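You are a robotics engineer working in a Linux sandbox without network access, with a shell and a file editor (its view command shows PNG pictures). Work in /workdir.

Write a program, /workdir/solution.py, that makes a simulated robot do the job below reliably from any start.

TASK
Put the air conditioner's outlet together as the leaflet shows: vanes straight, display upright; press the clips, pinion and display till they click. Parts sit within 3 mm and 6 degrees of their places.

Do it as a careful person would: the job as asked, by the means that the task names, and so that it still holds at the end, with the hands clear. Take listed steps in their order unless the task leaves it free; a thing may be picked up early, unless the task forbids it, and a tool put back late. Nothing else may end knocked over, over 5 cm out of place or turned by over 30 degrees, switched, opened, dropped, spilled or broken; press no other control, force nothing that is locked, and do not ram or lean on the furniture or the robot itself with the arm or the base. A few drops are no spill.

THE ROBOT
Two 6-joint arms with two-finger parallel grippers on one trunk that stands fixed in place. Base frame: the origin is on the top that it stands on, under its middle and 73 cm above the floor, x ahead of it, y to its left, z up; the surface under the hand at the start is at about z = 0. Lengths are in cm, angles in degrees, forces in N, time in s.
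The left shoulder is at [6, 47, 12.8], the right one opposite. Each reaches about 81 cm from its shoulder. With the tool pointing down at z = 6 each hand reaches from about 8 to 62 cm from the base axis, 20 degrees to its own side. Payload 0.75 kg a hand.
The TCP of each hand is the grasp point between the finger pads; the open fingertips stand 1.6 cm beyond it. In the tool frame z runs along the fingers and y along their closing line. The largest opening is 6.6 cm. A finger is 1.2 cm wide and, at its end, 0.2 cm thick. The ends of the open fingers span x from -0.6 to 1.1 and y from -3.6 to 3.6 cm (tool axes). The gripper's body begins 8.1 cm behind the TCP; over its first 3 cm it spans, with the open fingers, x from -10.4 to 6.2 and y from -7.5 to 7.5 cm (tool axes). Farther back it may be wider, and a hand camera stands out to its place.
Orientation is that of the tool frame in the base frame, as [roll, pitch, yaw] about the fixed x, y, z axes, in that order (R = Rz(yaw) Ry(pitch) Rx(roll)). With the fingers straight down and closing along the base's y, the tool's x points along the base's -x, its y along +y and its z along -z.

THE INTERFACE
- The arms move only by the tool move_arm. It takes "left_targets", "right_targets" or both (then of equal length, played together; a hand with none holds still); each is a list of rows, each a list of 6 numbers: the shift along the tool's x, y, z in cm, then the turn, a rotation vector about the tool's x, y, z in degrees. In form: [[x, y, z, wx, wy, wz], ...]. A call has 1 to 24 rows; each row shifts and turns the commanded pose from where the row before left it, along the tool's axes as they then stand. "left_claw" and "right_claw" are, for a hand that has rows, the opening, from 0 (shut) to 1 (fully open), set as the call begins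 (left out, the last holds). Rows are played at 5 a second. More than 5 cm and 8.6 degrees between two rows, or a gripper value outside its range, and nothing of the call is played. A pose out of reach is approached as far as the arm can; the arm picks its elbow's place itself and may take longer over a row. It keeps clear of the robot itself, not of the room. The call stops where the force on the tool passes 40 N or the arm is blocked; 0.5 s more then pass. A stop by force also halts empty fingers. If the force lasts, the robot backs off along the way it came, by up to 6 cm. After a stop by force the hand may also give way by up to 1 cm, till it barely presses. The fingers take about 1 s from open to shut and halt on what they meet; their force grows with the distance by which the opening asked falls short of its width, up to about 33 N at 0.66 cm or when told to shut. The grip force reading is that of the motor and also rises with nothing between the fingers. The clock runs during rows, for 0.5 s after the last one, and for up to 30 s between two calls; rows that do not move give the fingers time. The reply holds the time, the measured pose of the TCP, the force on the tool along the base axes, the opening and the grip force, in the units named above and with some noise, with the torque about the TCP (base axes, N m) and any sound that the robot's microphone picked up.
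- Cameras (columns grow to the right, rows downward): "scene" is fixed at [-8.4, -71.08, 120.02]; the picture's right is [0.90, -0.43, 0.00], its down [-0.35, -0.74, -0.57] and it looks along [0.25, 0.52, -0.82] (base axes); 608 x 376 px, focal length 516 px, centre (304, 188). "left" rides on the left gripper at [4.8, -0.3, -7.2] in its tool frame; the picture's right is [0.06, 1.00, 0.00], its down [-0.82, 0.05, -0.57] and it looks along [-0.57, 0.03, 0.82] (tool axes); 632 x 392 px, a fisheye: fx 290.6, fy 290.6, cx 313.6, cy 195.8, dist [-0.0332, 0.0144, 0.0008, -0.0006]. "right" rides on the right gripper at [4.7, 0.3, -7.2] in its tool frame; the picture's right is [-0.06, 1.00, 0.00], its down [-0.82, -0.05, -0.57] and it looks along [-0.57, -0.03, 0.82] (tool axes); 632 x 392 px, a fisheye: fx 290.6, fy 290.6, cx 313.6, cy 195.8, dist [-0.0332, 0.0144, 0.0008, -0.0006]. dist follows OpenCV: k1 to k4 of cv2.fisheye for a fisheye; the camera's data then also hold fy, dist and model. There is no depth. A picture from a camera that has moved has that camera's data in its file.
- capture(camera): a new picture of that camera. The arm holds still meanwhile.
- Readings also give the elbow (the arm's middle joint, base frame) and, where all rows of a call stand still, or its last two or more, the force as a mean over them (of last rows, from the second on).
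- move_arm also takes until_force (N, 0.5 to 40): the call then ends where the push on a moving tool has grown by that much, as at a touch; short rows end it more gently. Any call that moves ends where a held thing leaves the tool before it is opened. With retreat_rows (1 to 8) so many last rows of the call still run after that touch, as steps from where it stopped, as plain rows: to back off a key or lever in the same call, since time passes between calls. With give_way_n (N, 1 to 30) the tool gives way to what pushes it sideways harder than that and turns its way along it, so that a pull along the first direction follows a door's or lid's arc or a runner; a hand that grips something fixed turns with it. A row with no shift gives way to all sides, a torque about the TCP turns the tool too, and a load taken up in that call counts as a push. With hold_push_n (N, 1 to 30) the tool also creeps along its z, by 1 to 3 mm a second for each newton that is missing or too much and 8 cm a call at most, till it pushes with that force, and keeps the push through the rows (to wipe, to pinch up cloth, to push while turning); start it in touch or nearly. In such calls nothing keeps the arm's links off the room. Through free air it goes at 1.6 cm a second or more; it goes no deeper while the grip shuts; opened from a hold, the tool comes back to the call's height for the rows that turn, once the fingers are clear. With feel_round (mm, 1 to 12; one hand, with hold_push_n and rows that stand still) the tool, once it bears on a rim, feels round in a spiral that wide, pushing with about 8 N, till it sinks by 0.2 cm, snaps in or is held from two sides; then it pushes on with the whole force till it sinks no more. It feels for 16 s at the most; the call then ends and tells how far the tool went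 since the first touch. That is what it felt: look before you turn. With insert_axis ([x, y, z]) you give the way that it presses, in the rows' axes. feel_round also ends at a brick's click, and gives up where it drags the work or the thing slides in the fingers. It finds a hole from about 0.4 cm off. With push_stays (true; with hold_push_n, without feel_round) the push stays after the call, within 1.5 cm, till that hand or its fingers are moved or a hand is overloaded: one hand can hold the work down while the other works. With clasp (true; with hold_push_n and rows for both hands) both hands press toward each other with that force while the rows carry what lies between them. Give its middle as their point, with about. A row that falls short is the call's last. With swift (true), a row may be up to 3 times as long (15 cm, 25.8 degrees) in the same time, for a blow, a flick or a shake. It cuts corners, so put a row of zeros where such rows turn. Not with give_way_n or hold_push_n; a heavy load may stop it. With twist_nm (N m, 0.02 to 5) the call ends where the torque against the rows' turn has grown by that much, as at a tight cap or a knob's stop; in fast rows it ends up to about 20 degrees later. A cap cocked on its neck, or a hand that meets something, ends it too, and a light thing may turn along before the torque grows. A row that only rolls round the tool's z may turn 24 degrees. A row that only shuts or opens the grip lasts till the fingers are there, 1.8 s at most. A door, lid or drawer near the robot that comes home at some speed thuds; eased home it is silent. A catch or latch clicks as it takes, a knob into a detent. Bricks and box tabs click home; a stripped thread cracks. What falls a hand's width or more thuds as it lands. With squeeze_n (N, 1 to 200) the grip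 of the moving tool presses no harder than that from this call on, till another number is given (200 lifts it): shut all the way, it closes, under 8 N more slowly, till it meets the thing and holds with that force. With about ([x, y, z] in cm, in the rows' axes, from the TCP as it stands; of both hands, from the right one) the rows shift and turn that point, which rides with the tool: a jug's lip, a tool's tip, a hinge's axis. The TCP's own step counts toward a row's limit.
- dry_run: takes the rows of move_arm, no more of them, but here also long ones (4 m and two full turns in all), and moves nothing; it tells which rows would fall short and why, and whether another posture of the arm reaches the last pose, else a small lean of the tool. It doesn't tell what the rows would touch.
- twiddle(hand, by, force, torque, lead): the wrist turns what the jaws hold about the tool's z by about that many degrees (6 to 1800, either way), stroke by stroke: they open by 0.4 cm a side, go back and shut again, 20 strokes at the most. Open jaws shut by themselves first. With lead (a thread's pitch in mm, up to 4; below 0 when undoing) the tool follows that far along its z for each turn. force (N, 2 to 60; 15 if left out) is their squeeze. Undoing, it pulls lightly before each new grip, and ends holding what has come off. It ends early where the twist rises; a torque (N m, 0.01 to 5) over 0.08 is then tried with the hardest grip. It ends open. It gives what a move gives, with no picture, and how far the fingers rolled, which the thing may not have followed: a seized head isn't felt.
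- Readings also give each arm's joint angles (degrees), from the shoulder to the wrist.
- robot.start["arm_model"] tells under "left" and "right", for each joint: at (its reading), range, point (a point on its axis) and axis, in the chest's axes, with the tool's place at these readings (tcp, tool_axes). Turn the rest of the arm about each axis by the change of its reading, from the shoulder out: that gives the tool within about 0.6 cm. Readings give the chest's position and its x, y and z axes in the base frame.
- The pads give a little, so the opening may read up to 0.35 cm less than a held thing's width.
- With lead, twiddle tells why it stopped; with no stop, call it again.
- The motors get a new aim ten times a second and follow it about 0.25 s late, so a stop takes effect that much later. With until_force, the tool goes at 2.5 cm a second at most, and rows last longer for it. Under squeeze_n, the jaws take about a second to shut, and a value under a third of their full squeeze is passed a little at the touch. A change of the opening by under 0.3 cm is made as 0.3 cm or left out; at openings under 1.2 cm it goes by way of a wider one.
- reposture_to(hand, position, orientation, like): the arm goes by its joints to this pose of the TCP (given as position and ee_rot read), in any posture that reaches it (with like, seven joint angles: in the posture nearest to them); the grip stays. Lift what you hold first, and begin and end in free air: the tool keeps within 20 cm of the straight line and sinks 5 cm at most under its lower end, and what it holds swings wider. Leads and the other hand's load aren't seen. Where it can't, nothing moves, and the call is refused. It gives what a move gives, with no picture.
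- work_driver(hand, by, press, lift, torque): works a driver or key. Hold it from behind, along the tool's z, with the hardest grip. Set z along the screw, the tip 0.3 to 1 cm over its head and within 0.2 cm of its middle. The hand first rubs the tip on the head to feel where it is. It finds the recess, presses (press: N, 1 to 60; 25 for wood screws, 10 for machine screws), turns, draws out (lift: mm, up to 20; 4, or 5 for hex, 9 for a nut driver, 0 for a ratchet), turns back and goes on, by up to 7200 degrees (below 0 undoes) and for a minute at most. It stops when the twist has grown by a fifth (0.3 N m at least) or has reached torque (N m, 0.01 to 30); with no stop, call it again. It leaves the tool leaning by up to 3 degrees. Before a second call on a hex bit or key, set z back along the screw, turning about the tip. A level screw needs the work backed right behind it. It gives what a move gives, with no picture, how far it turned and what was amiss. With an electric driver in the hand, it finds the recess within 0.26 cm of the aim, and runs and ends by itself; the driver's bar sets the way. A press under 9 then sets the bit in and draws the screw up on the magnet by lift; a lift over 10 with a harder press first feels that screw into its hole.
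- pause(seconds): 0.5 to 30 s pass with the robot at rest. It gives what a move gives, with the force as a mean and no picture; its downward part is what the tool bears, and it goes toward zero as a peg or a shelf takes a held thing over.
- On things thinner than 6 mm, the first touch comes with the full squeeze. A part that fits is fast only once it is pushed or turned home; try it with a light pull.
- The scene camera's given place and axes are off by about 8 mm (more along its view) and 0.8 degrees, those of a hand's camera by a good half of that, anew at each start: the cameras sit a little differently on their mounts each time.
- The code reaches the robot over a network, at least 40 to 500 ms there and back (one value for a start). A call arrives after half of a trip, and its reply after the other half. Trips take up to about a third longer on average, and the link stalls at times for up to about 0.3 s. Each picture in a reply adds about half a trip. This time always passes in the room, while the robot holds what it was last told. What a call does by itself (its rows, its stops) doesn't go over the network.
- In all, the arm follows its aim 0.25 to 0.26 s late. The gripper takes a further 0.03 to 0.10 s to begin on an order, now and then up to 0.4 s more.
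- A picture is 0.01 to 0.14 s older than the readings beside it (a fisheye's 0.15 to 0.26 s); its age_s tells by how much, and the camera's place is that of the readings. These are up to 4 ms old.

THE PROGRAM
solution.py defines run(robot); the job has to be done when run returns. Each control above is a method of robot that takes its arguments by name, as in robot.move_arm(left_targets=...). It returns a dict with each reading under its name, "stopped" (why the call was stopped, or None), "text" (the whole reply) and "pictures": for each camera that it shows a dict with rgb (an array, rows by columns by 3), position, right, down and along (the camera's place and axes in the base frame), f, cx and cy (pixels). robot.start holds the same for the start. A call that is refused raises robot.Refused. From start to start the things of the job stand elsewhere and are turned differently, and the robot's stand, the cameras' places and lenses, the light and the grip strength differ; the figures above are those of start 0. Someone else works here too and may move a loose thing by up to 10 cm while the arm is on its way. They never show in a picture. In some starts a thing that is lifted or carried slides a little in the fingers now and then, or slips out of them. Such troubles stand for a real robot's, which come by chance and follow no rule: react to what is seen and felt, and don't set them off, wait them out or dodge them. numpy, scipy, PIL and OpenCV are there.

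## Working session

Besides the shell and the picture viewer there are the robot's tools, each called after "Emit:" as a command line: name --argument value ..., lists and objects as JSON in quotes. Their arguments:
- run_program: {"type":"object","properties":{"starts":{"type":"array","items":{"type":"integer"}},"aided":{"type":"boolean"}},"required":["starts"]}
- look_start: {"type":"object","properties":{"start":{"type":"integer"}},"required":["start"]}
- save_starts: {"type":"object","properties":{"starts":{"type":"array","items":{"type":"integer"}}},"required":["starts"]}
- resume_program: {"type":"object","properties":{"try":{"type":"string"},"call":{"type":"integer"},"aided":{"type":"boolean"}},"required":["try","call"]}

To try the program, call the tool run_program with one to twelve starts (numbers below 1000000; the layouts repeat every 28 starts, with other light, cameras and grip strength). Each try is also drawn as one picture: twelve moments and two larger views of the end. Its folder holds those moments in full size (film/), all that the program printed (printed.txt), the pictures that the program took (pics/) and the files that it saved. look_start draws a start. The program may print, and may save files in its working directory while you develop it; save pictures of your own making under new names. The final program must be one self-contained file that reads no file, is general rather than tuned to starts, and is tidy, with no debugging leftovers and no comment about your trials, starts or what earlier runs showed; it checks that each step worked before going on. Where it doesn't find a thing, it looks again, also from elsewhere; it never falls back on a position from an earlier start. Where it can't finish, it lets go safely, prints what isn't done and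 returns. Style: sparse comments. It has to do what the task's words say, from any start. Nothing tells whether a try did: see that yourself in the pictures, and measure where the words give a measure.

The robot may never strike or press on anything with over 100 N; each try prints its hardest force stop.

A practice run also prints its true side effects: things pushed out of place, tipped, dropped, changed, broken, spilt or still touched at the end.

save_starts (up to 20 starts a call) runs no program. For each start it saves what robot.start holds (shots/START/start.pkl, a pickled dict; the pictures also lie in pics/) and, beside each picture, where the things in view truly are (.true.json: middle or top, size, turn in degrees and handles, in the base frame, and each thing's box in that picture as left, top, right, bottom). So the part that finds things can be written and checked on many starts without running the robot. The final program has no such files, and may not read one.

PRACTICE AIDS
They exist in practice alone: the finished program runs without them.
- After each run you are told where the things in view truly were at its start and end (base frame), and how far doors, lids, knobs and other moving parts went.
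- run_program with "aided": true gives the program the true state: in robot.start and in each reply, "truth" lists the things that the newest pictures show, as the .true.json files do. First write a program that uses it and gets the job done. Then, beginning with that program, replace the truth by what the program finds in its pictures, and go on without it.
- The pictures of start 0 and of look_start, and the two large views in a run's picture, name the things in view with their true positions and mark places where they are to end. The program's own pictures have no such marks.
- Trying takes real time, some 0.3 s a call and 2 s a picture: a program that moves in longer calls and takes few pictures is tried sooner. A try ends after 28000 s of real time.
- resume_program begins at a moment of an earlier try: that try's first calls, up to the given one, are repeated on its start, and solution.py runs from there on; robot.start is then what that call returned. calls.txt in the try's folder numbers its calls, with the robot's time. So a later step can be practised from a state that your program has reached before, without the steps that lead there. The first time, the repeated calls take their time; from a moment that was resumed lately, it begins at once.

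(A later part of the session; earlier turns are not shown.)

Emit:
run_program --starts '[174,175,176,177,178,179,180,181,198,199]' --aided false

```text
start 174: the program ran to its end; ended at 2155 s after 1474 calls; force stops 0; side effects: none; picture: runs/044_start174/film.png
truly, at the start (base frame, cm): air vane middle [29.6, 39.9, 3.5], turned -112.0 degrees; air vane middle [28.0, 36.0, 3.5], turned -112.0 degrees; air vane middle [26.5, 32.1, 3.5], turned -112.0 degrees; air vane middle [24.9, 28.2, 3.5], turned -112.0 degrees; air vane middle [37.8, 36.6, 3.5], turned -112.0 degrees; air vane middle [36.2, 32.7, 3.5], turned -112.0 degrees; air vane middle [34.6, 28.8, 3.5], turned -112.0 degrees; air vane middle [33.0, 24.9, 3.5], turned -112.0 degrees; link bar middle [10.0, -28.2, 1.2], turned -21.0 degrees; link bar middle [34.8, -45.0, 1.2], turned -11.0 degrees; louvre flap middle [37.8, 1.8, 1.6], turned -100.0 degrees; swing motor middle [29.0, -29.2, 1.5], turned -162.0 degrees; bearing clip middle [54.1, -24.8, 0.6], turned 63.0 degrees; bearing clip middle [35.5, -30.8, 0.6], turned -20.0 degrees; drive pinion middle [41.3, -27.6, 0.9], turned -109.0 degrees; display module middle [36.0, -20.8, 1.1], turned -120.0 degrees
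truly, at the end (base frame, cm): air vane middle [24.8, 0.5, 3.5], turned -90.0 degrees; air vane middle [24.8, -6.5, 3.5], turned -90.0 degrees; air vane middle [24.8, 5.0, 3.5], turned -90.0 degrees; air vane middle [24.8, 15.5, 3.5], turned -90.0 degrees; air vane middle [24.8, -3.0, 3.5], turned -90.0 degrees; air vane middle [24.8, -10.0, 3.5], turned -89.0 degrees; air vane middle [24.8, 8.5, 3.5], turned -90.0 degrees; air vane middle [24.8, 12.0, 3.5], turned -90.0 degrees; link bar middle [26.6, 10.4, 5.2], turned 90.0 degrees; link bar middle [26.6, -4.8, 5.2], turned 90.0 degrees; louvre flap middle [17.6, 2.7, 3.2], turned -90.0 degrees; swing motor middle [24.4, -15.3, 2.3], turned -89.0 degrees; bearing clip middle [19.0, -12.4, 3.6], turned 90.0 degrees; bearing clip middle [19.0, 17.8, 3.6], turned -90.0 degrees; drive pinion middle [24.8, -15.3, 3.7], turned -71.0 degrees; display module middle [24.0, 20.8, 1.9], turned -90.0 degrees
the right arm would meet the robot
The outlet is put together.

start 175: the program ran to its end; ended at 2356 s after 1686 calls; force stops 0; side effects: none; picture: runs/044_start175/film.png
truly, at the start (base frame, cm): air vane middle [19.6, 38.2, 3.5], turned -70.0 degrees; air vane middle [21.0, 34.3, 3.5], turned -70.0 degrees; air vane middle [22.4, 30.3, 3.5], turned -70.0 degrees; air vane middle [23.9, 26.4, 3.5], turned -70.0 degrees; air vane middle [27.8, 41.2, 3.5], turned -70.0 degrees; air vane middle [29.3, 37.3, 3.5], turned -70.0 degrees; air vane middle [30.7, 33.3, 3.5], turned -70.0 degrees; air vane middle [32.1, 29.4, 3.5], turned -70.0 degrees; link bar middle [51.4, -29.1, 1.2], turned -166.0 degrees; link bar middle [26.5, 5.3, 2.0], turned -84.0 degrees; louvre flap middle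 [40.4, 3.5, 1.6], turned -89.0 degrees; swing motor middle [57.3, -37.5, 1.5], turned 149.0 degrees; bearing clip middle [18.6, -45.9, 0.6], turned 72.0 degrees; bearing clip middle [39.7, -22.7, 0.6], turned 79.0 degrees; drive pinion middle [10.0, -34.2, 0.9], turned 65.0 degrees; display module middle [40.3, -37.9, 1.1], turned 9.0 degrees
truly, at the end (base frame, cm): air vane middle [29.8, -8.0, 3.5], turned -90.0 degrees; air vane middle [29.8, -15.0, 3.5], turned -90.0 degrees; air vane middle [29.8, 3.5, 3.5], turned -91.0 degrees; air vane middle [29.8, 10.5, 3.5], turned -90.0 degrees; air vane middle [29.8, -4.5, 3.5], turned -90.0 degrees; air vane middle [29.8, -11.5, 3.5], turned -90.0 degrees; air vane middle [29.8, 0.0, 3.5], turned -91.0 degrees; air vane middle [29.8, 7.0, 3.5], turned -91.0 degrees; link bar middle [31.6, -9.9, 5.2], turned -90.0 degrees; link bar middle [31.6, 5.3, 5.2], turned -90.0 degrees; louvre flap middle [22.6, -2.1, 3.2], turned -90.0 degrees; swing motor middle [29.4, -20.3, 2.3], turned -90.0 degrees; bearing clip middle [24.0, -17.4, 3.6], turned 90.0 degrees; bearing clip middle [24.0, 12.8, 3.6], turned -90.0 degrees; drive pinion middle [29.8, -20.3, 3.7], turned 47.0 degrees; display module middle [29.0, 15.8, 1.9], turned -90.0 degrees
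the clip does not lie as was thought
The outlet is put together.

start 176: the program ran to its end; ended at 2348 s after 1680 calls; force stops 0; side effects: none; picture: runs/044_start176/film.png
truly, at the start (base frame, cm): air vane middle [19.6, 39.2, 3.5], turned -113.0 degrees; air vane middle [17.9, 35.3, 3.5], turned -113.0 degrees; air vane middle [16.3, 31.4, 3.5], turned -113.0 degrees; air vane middle [14.7, 27.6, 3.5], turned -113.0 degrees; air vane middle [27.7, 35.7, 3.5], turned -113.0 degrees; air vane middle [26.0, 31.9, 3.5], turned -113.0 degrees; air vane middle [24.4, 28.0, 3.5], turned -113.0 degrees; air vane middle [22.8, 24.1, 3.5], turned -113.0 degrees; link bar middle [40.4, -23.3, 1.2], turned 14.0 degrees; link bar middle [30.5, -32.1, 1.9], turned -42.0 degrees; louvre flap middle [43.0, 2.2, 1.6], turned -83.0 degrees; swing motor middle [55.8, -33.7, 1.5], turned 71.0 degrees; bearing clip middle [14.9, -35.6, 0.6], turned -15.0 degrees; bearing clip middle [11.1, -3.2, 0.6], turned -169.0 degrees; drive pinion middle [9.0, -17.6, 0.9], turned 129.0 degrees; display module middle [23.3, -45.1, 1.1], turned 166.0 degrees
truly, at the end (base frame, cm): air vane middle [29.8, -4.5, 3.5], turned -90.0 degrees; air vane middle [29.8, -8.0, 3.5], turned -90.0 degrees; air vane middle [29.8, -15.0, 3.5], turned -90.0 degrees; air vane middle [29.8, 3.5, 3.5], turned -88.0 degrees; air vane middle [29.8, -11.5, 3.5], turned -90.0 degrees; air vane middle [29.8, 0.1, 3.5], turned -88.0 degrees; air vane middle [29.8, 7.0, 3.5], turned -89.0 degrees; air vane middle [29.8, 10.5, 3.5], turned -89.0 degrees; link bar middle [31.7, -9.8, 5.2], turned 90.0 degrees; link bar middle [31.7, 5.3, 5.2], turned 90.0 degrees; louvre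 flap middle [22.6, -2.3, 3.2], turned -90.0 degrees; swing motor middle [29.4, -20.3, 2.3], turned -89.0 degrees; bearing clip middle [24.0, -17.4, 3.6], turned 90.0 degrees; bearing clip middle [24.0, 12.8, 3.6], turned -90.0 degrees; drive pinion middle [29.8, -20.3, 3.7], turned 93.0 degrees; display module middle [29.0, 15.8, 1.9], turned -90.0 degrees
the left arm has no free way
the display does not lie as was thought
The outlet is put together.

start 177: the program ran to its end; ended at 2518 s after 1684 calls; force stops 0; side effects: none; picture: runs/044_start177/film.png
truly, at the start (base frame, cm): air vane middle [19.2, 39.5, 3.5], turned -89.0 degrees; air vane middle [19.3, 35.3, 3.5], turned -89.0 degrees; air vane middle [19.4, 31.1, 3.5], turned -89.0 degrees; air vane middle [19.5, 26.9, 3.5], turned -89.0 degrees; air vane middle [28.0, 39.7, 3.5], turned -89.0 degrees; air vane middle [28.1, 35.5, 3.5], turned -89.0 degrees; air vane middle [28.2, 31.3, 3.5], turned -89.0 degrees; air vane middle [28.3, 27.1, 3.5], turned -89.0 degrees; link bar middle [15.4, -20.7, 1.6], turned -179.0 degrees; link bar middle [24.9, -4.9, 2.0], turned -76.0 degrees; louvre flap middle [42.1, -0.4, 1.6], turned -92.0 degrees; swing motor middle [54.3, -34.5, 1.5], turned -136.0 degrees; bearing clip middle [12.4, -16.5, 0.6], turned 39.0 degrees; bearing clip middle [19.5, -28.0, 0.6], turned -41.0 degrees; drive pinion middle [40.1, -21.3, 0.9], turned 117.0 degrees; display module middle [39.1, -29.2, 1.1], turned -118.0 degrees
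truly, at the end (base frame, cm): air vane middle [29.8, -4.5, 3.5], turned -90.0 degrees; air vane middle [29.8, -11.5, 3.5], turned -90.0 degrees; air vane middle [29.8, 0.0, 3.5], turned -90.0 degrees; air vane middle [29.8, 7.0, 3.5], turned -91.0 degrees; air vane middle [29.8, -8.0, 3.5], turned -90.0 degrees; air vane middle [29.8, -15.0, 3.5], turned -89.0 degrees; air vane middle [29.8, 3.5, 3.5], turned -90.0 degrees; air vane middle [29.8, 10.5, 3.5], turned -90.0 degrees; link bar middle [31.7, 5.3, 5.2], turned 90.0 degrees; link bar middle [31.6, -9.8, 5.2], turned -90.0 degrees; louvre flap middle [22.6, -2.1, 3.2], turned -90.0 degrees; swing motor middle [29.4, -20.3, 2.3], turned -89.0 degrees; bearing clip middle [24.0, 12.8, 3.6], turned -90.0 degrees; bearing clip middle [24.0, -17.4, 3.6], turned 90.0 degrees; drive pinion middle [29.8, -20.3, 3.7], turned 156.0 degrees; display module middle [29.0, 15.8, 1.9], turned -90.0 degrees
the right arm has no free way
the clip does not lie as was thought
The outlet is put together.

start 178: the program ran to its end; ended at 2742 s after 1566 calls; force stops 0; side effects: none; picture: runs/044_start178/film.png
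truly, at the start (base frame, cm): air vane middle [14.5, 33.7, 3.5], turned -117.0 degrees; air vane middle [12.6, 29.9, 3.5], turned -117.0 degrees; air vane middle [10.7, 26.2, 3.5], turned -117.0 degrees; air vane middle [8.9, 22.4, 3.5], turned -117.0 degrees; air vane middle [22.4, 29.7, 3.5], turned -117.0 degrees; air vane middle [20.5, 26.0, 3.5], turned -117.0 degrees; air vane middle [18.6, 22.2, 3.5], turned -117.0 degrees; air vane middle [16.7, 18.5, 3.5], turned -117.0 degrees; link bar middle [24.0, -27.9, 0.6], turned 61.0 degrees; link bar middle [19.7, -43.1, 1.2], turned 134.0 degrees; louvre flap middle [40.5, 6.6, 1.6], turned -89.0 degrees; swing motor middle [34.5, -54.1, 1.5], turned 138.0 degrees; bearing clip middle [20.7, -33.6, 0.6], turned -32.0 degrees; bearing clip middle [12.0, -29.1, 0.6], turned 158.0 degrees; drive pinion middle [15.5, -6.8, 0.9], turned -11.0 degrees; display module middle [45.3, -27.7, 1.1], turned -49.0 degrees
truly, at the end (base frame, cm): air vane middle [29.8, -4.5, 3.5], turned -90.0 degrees; air vane middle [29.8, -8.0, 3.5], turned -90.0 degrees; air vane middle [29.8, -15.0, 3.5], turned -90.0 degrees; air vane middle [29.8, 0.0, 3.5], turned -89.0 degrees; air vane middle [29.8, -11.5, 3.5], turned -90.0 degrees; air vane middle [29.8, 3.5, 3.5], turned -90.0 degrees; air vane middle [29.8, 7.0, 3.5], turned -89.0 degrees; air vane middle [29.8, 10.5, 3.5], turned -88.0 degrees; link bar middle [31.6, -9.7, 5.2], turned -90.0 degrees; link bar middle [31.6, 5.4, 5.2], turned 90.0 degrees; louvre flap middle [22.6, -2.2, 3.2], turned -90.0 degrees; swing motor middle [29.4, -20.3, 2.3], turned -88.0 degrees; bearing clip middle [24.0, -17.4, 3.6], turned 90.0 degrees; bearing clip middle [24.0, 12.8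, 3.6], turned -90.0 degrees; drive pinion middle [29.8, -20.3, 3.7], turned -43.0 degrees; display module middle [29.0, 15.8, 1.9], turned -90.0 degrees
the motor does not lie as was thought
The outlet is put together.

start 179: the program ran to its end; ended at 2280 s after 1578 calls; force stops 0; side effects: none; picture: runs/044_start179/film.png
truly, at the start (base frame, cm): air vane middle [12.3, 31.8, 3.5], turned -63.0 degrees; air vane middle [14.1, 28.1, 3.5], turned -63.0 degrees; air vane middle [16.0, 24.3, 3.5], turned -63.0 degrees; air vane middle [17.9, 20.5, 3.5], turned -63.0 degrees; air vane middle [20.1, 35.7, 3.5], turned -63.0 degrees; air vane middle [22.0, 32.0, 3.5], turned -63.0 degrees; air vane middle [23.9, 28.2, 3.5], turned -63.0 degrees; air vane middle [25.8, 24.5, 3.5], turned -63.0 degrees; link bar middle [22.4, -40.7, 2.4], turned -76.0 degrees; link bar middle [51.8, -36.3, 1.2], turned 156.0 degrees; louvre flap middle [40.2, 1.4, 1.6], turned -97.0 degrees; swing motor middle [45.6, -45.6, 1.5], turned 5.0 degrees; bearing clip middle [28.8, -49.7, 0.6], turned -91.0 degrees; bearing clip middle [19.1, -7.6, 0.6], turned 31.0 degrees; drive pinion middle [40.9, -26.0, 0.9], turned 36.0 degrees; display module middle [5.6, -15.3, 1.1], turned -56.0 degrees
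truly, at the end (base frame, cm): air vane middle [29.8, -8.0, 3.5], turned -92.0 degrees; air vane middle [29.8, -15.0, 3.5], turned -91.0 degrees; air vane middle [29.8, 3.5, 3.5], turned -90.0 degrees; air vane middle [29.8, 7.0, 3.5], turned -90.0 degrees; air vane middle [29.8, -4.5, 3.5], turned -91.0 degrees; air vane middle [29.8, -11.5, 3.5], turned -91.0 degrees; air vane middle [29.8, 0.0, 3.5], turned -90.0 degrees; air vane middle [29.8, 10.5, 3.5], turned -91.0 degrees; link bar middle [31.6, 5.2, 5.2], turned 90.0 degrees; link bar middle [31.6, -9.7, 5.2], turned -90.0 degrees; louvre flap middle [22.7, -2.4, 3.2], turned -90.0 degrees; swing motor middle [29.4, -20.3, 2.3], turned -89.0 degrees; bearing clip middle [24.0, -17.4, 3.6], turned 90.0 degrees; bearing clip middle [24.0, 12.8, 3.6], turned -89.0 degrees; drive pinion middle [29.8, -20.3, 3.7], turned 71.0 degrees; display module middle [29.0, 15.8, 1.9], turned -90.0 degrees
The outlet is put together.

start 180: the program ran to its end; ended at 2833 s after 1670 calls; force stops 0; side effects: none; picture: runs/044_start180/film.png
truly, at the start (base frame, cm): air vane middle [32.5, 41.8, 3.5], turned -114.0 degrees; air vane middle [30.7, 38.0, 3.5], turned -114.0 degrees; air vane middle [29.0, 34.1, 3.5], turned -114.0 degrees; air vane middle [27.3, 30.3, 3.5], turned -114.0 degrees; air vane middle [40.5, 38.1, 3.5], turned -114.0 degrees; air vane middle [38.8, 34.3, 3.5], turned -114.0 degrees; air vane middle [37.0, 30.5, 3.5], turned -114.0 degrees; air vane middle [35.3, 26.7, 3.5], turned -114.0 degrees; link bar middle [6.0, -32.2, 1.2], turned -5.0 degrees; link bar middle [51.3, -41.5, 1.2], turned 99.0 degrees; louvre flap middle [42.1, 0.6, 1.6], turned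 -87.0 degrees; swing motor middle [9.3, -5.0, 1.5], turned -151.0 degrees; bearing clip middle [52.6, -17.2, 0.6], turned 50.0 degrees; bearing clip middle [31.2, -26.5, 0.6], turned 86.0 degrees; drive pinion middle [56.7, -24.3, 0.9], turned 131.0 degrees; display module middle [32.5, -44.4, 1.1], turned -40.0 degrees
truly, at the end (base frame, cm): air vane middle [29.8, -4.5, 3.5], turned -89.0 degrees; air vane middle [29.8, -11.5, 3.5], turned -90.0 degrees; air vane middle [29.8, -0.1, 3.5], turned -91.0 degrees; air vane middle [29.8, 7.0, 3.5], turned -90.0 degrees; air vane middle [29.8, -8.0, 3.5], turned -90.0 degrees; air vane middle [29.8, -15.0, 3.5], turned -90.0 degrees; air vane middle [29.8, 3.5, 3.5], turned -90.0 degrees; air vane middle [29.8, 10.5, 3.5], turned -90.0 degrees; link bar middle [31.6, 5.2, 5.2], turned -90.0 degrees; link bar middle [31.7, -9.8, 5.2], turned -90.0 degrees; louvre flap middle [22.6, -2.2, 3.2], turned -90.0 degrees; swing motor middle [29.4, -20.3, 2.3], turned -92.0 degrees; bearing clip middle [24.0, -17.4, 3.6], turned 89.0 degrees; bearing clip middle [24.0, 12.8, 3.6], turned -90.0 degrees; drive pinion middle [29.8, -20.4, 3.7], turned 154.0 degrees; display module middle [29.0, 15.8, 1.9], turned -90.0 degrees
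the link bar has slid in the fingers
The outlet is put together.

start 181: the program ran to its end; ended at 2224 s after 1480 calls; force stops 0; side effects: none; picture: runs/044_start181/film.png
truly, at the start (base frame, cm): air vane middle [32.6, 41.6, 3.5], turned -90.0 degrees; air vane middle [32.6, 37.4, 3.5], turned -90.0 degrees; air vane middle [32.7, 33.2, 3.5], turned -90.0 degrees; air vane middle [32.7, 29.0, 3.5], turned -90.0 degrees; air vane middle [41.4, 41.6, 3.5], turned -90.0 degrees; air vane middle [41.4, 37.4, 3.5], turned -90.0 degrees; air vane middle [41.5, 33.2, 3.5], turned -90.0 degrees; air vane middle [41.5, 29.0, 3.5], turned -90.0 degrees; link bar middle [32.0, -45.6, 1.2], turned -20.0 degrees; link bar middle [9.2, -30.8, 1.2], turned -43.0 degrees; louvre flap middle [37.9, 4.2, 1.6], turned -86.0 degrees; swing motor middle [1.2, -8.6, 1.5], turned 14.0 degrees; bearing clip middle [38.8, -15.8, 0.6], turned -102.0 degrees; bearing clip middle [30.5, -8.1, 0.6], turned -79.0 degrees; drive pinion middle [14.4, -22.5, 0.9], turned -110.0 degrees; display module middle [36.4, -22.2, 1.1], turned -4.0 degrees
truly, at the end (base frame, cm): air vane middle [24.8, -3.0, 3.5], turned -90.0 degrees; air vane middle [24.8, -10.0, 3.5], turned -90.0 degrees; air vane middle [24.8, 12.0, 3.5], turned -91.0 degrees; air vane middle [24.8, 15.4, 3.5], turned -91.0 degrees; air vane middle [24.8, 0.5, 3.5], turned -90.0 degrees; air vane middle [24.8, -6.5, 3.5], turned -91.0 degrees; air vane middle [24.8, 5.0, 3.5], turned -90.0 degrees; air vane middle [24.8, 8.5, 3.5], turned -91.0 degrees; link bar middle [26.6, -4.9, 5.2], turned 90.0 degrees; link bar middle [26.6, 10.2, 5.2], turned 90.0 degrees; louvre flap middle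 [17.6, 2.8, 3.2], turned -90.0 degrees; swing motor middle [24.2, -15.3, 2.3], turned -90.0 degrees; bearing clip middle [19.0, -12.4, 3.6], turned 90.0 degrees; bearing clip middle [19.0, 17.8, 3.6], turned -90.0 degrees; drive pinion middle [24.6, -15.3, 3.7], turned -114.0 degrees; display module middle [24.0, 20.8, 1.9], turned -90.0 degrees
the right arm would meet the robot
The outlet is put together.

start 198: the program ran to its end; ended at 2395 s after 1612 calls; force stops 0; side effects: none; picture: runs/044_start198/film.png
truly, at the start (base frame, cm): air vane middle [17.9, 36.2, 3.5], turned -77.0 degrees; air vane middle [18.8, 32.1, 3.5], turned -77.0 degrees; air vane middle [19.8, 28.0, 3.5], turned -77.0 degrees; air vane middle [20.7, 23.9, 3.5], turned -77.0 degrees; air vane middle [26.4, 38.2, 3.5], turned -77.0 degrees; air vane middle [27.4, 34.1, 3.5], turned -77.0 degrees; air vane middle [28.3, 30.0, 3.5], turned -77.0 degrees; air vane middle [29.3, 25.9, 3.5], turned -77.0 degrees; link bar middle [24.1, -45.3, 1.2], turned 140.0 degrees; link bar middle [17.3, -23.9, 1.2], turned -74.0 degrees; louvre flap middle [41.0, 4.7, 1.6], turned -85.0 degrees; swing motor middle [57.5, -22.1, 1.5], turned -65.0 degrees; bearing clip middle [35.0, -37.4, 0.6], turned 155.0 degrees; bearing clip middle [31.7, -24.4, 0.6], turned 14.0 degrees; drive pinion middle [48.0, 1.3, 0.9], turned -154.0 degrees; display module middle [41.2, -46.8, 1.1], turned -139.0 degrees
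truly, at the end (base frame, cm): air vane middle [29.8, -8.0, 3.5], turned -90.0 degrees; air vane middle [29.8, -15.0, 3.5], turned -90.0 degrees; air vane middle [29.8, 3.5, 3.5], turned -90.0 degrees; air vane middle [29.8, 7.0, 3.5], turned -90.0 degrees; air vane middle [29.8, -4.5, 3.5], turned -90.0 degrees; air vane middle [29.8, -11.5, 3.5], turned -89.0 degrees; air vane middle [29.8, 0.0, 3.5], turned -90.0 degrees; air vane middle [29.8, 10.5, 3.5], turned -90.0 degrees; link bar middle [31.5, -9.8, 5.2], turned -90.0 degrees; link bar middle [31.7, 5.3, 5.2], turned -90.0 degrees; louvre flap middle [22.6, -2.2, 3.2], turned -90.0 degrees; swing motor middle [29.4, -20.3, 2.3], turned -88.0 degrees; bearing clip middle [24.0, -17.4, 3.6], turned 90.0 degrees; bearing clip middle [24.0, 12.8, 3.6], turned -90.0 degrees; drive pinion middle [29.8, -20.3, 3.7], turned -150.0 degrees; display module middle [29.0, 15.8, 1.9], turned -90.0 degrees
The outlet is put together.

start 199: the program ran to its end; ended at 2530 s after 1713 calls; force stops 0; side effects: none; picture: runs/044_start199/film.png
truly, at the start (base frame, cm): air vane middle [34.3, 41.9, 3.5], turned -122.0 degrees; air vane middle [32.1, 38.3, 3.5], turned -122.0 degrees; air vane middle [29.8, 34.7, 3.5], turned -122.0 degrees; air vane middle [27.6, 31.2, 3.5], turned -122.0 degrees; air vane middle [41.8, 37.2, 3.5], turned -122.0 degrees; air vane middle [39.5, 33.7, 3.5], turned -122.0 degrees; air vane middle [37.3, 30.1, 3.5], turned -122.0 degrees; air vane middle [35.1, 26.5, 3.5], turned -122.0 degrees; link bar middle [39.6, -49.7, 1.2], turned -33.0 degrees; link bar middle [52.0, -42.7, 1.2], turned -77.0 degrees; louvre flap middle [45.9, -0.5, 1.6],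 turned -89.0 degrees; swing motor middle [41.9, -34.4, 1.5], turned -65.0 degrees; bearing clip middle [39.6, -6.4, 0.6], turned 5.0 degrees; bearing clip middle [18.2, -17.0, 0.6], turned 60.0 degrees; drive pinion middle [19.5, -26.4, 0.9], turned -37.0 degrees; display module middle [56.6, -30.0, 1.1], turned -65.0 degrees
truly, at the end (base frame, cm): air vane middle [29.8, -4.5, 3.5], turned -90.0 degrees; air vane middle [29.8, -11.5, 3.5], turned -90.0 degrees; air vane middle [29.8, 0.0, 3.5], turned -89.0 degrees; air vane middle [29.8, 7.0, 3.5], turned -89.0 degrees; air vane middle [29.8, -8.0, 3.5], turned -90.0 degrees; air vane middle [29.8, -15.0, 3.5], turned -90.0 degrees; air vane middle [29.8, 3.5, 3.5], turned -89.0 degrees; air vane middle [29.8, 10.5, 3.5], turned -89.0 degrees; link bar middle [31.6, -9.7, 5.2], turned 90.0 degrees; link bar middle [31.6, 5.3, 5.2], turned 90.0 degrees; louvre flap middle [22.6, -2.4, 3.2], turned -90.0 degrees; swing motor middle [29.4, -20.4, 2.3], turned -90.0 degrees; bearing clip middle [24.0, 12.8, 3.6], turned -90.0 degrees; bearing clip middle [24.0, -17.4, 3.6], turned 90.0 degrees; drive pinion middle [29.8, -20.4, 3.7], turned -52.0 degrees; display module middle [29.0, 15.8, 1.9], turned -90.0 degrees
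The outlet is put together.
```

```bash
cd /workdir && md5sum solution.py tmp/clean_044.py && wc -l solution.py && grep -n "DBG\|log(\|open(\|truth\|pickle\|imwrite\|\.save(" solution.py; ls runs | tail -15; ls runs/044_start180
```

```text
e542e7217236be9d1d88410abd79244b  solution.py
e542e7217236be9d1d88410abd79244b  tmp/clean_044.py
2138 solution.py
703:    c = np.log(np.asarray(rgb, np.float32) + 6)
1783:    def room_to_open(self, arm, pose):
1794:                if lowest(hand(above, arm.OPEN)) > part.middle[2] + 1.5 and self.room_to_open(arm, above) > .9:
1804:            if self.room_to_open(arm, move(rise * Z) @ arm.pose) > .6:
042_start170
042_start171
043_start152
043_start153
043_start170
044_start174
044_start175
044_start176
044_start177
044_start178
044_start179
044_start180
044_start181
044_start198
044_start199
calls.txt
film
film.png
pics
printed.txt
solution.py
```

```bash
cd /workdir && grep -n "#" solution.py | head -120
```

```text
16:# ---------------------------------------------------------------- poses (4 x 4, cm, degrees)
97:# ---------------------------------------------------------------- shapes made of convex solids
267:# ---------------------------------------------------------------- the parts
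268:# Housing axes: x toward its tall wall, y toward the display, z up. Each part's axes are parallel to
269:# these when it is in its place.
475:# ---------------------------------------------------------------- pictures and edge fitting
699:# ---------------------------------------------------------------- finding things by colour
906:        if shape is BAR and not seated:  # any long edge bears out its sides
945:# ---------------------------------------------------------------- one arm
994:    # kinematics
1027:    # what the readings miss: joint offsets, sag, a base offset and a smooth remainder
1110:    # moving
1247:# ---------------------------------------------------------------- the bench: moving about and looking
1403:    # calibration
1478:# ---------------------------------------------------------------- knowing where things are
1652:# ---------------------------------------------------------------- planning the way from the table to the seat
1780:# ---------------------------------------------------------------- picking up and putting down
1980:                if kind is FLAPS:  # a push would slide it along its bearings
2000:# ---------------------------------------------------------------- the job
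```

View /workdir/runs/044_start180/film.png

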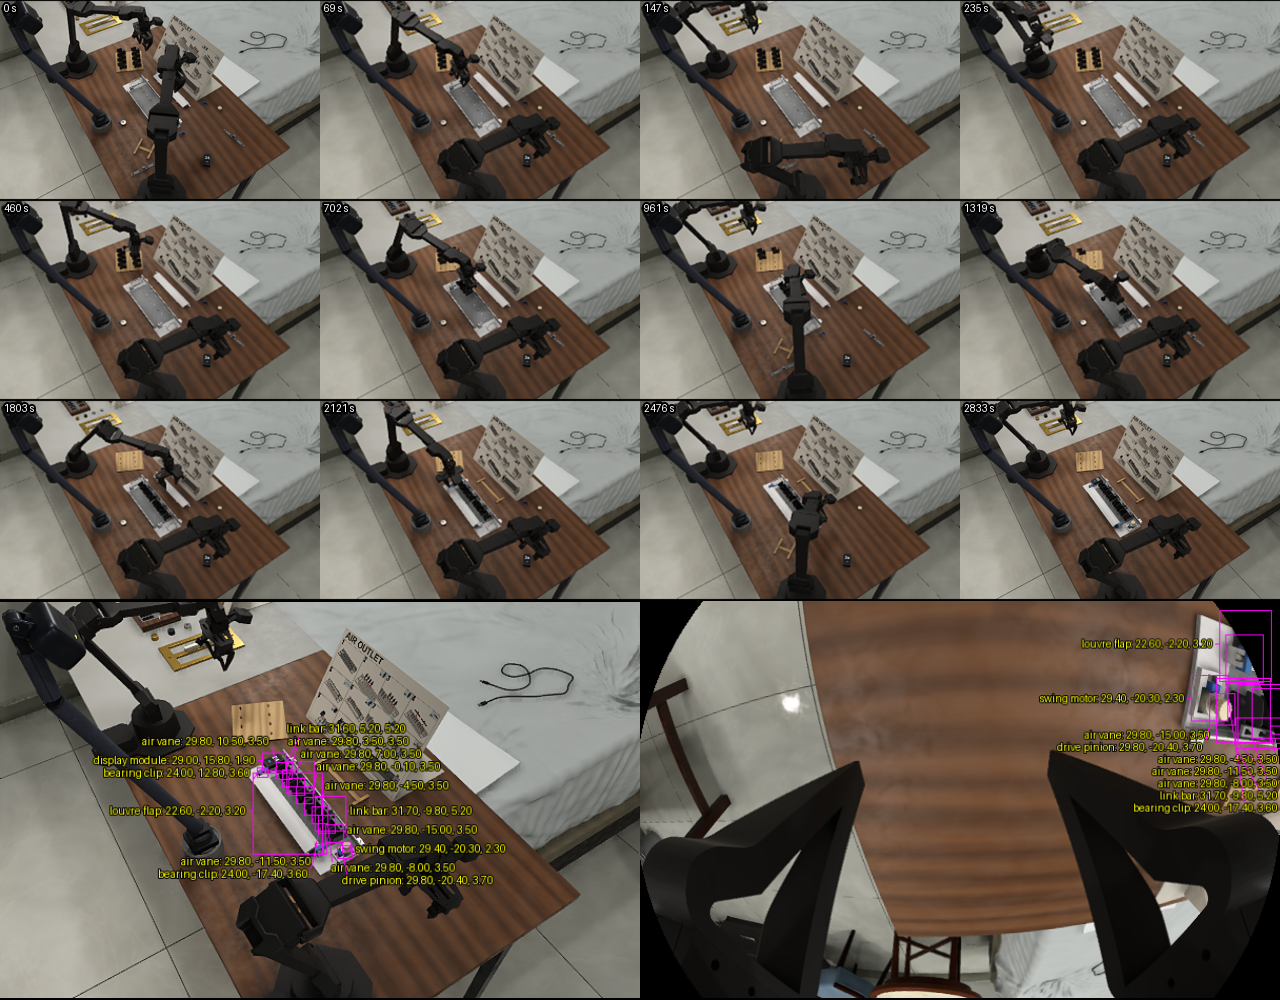

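```bash
cd /workdir && for d in runs/044_start*; do echo "== $d"; cmp $d/solution.py solution.py && echo same; cat $d/printed.txt | head -20; done
```

```text
== runs/044_start174
same
the right arm would meet the robot
The outlet is put together.
== runs/044_start175
same
the clip does not lie as was thought
The outlet is put together.
== runs/044_start176
same
the left arm has no free way
the display does not lie as was thought
The outlet is put together.
== runs/044_start177
same
the right arm has no free way
the clip does not lie as was thought
The outlet is put together.
== runs/044_start178
same
the motor does not lie as was thought
The outlet is put together.
== runs/044_start179
same
The outlet is put together.
== runs/044_start180
same
the link bar has slid in the fingers
The outlet is put together.
== runs/044_start181
same
the right arm would meet the robot
The outlet is put together.
== runs/044_start198
same
The outlet is put together.
== runs/044_start199
same
The outlet is put together.
```

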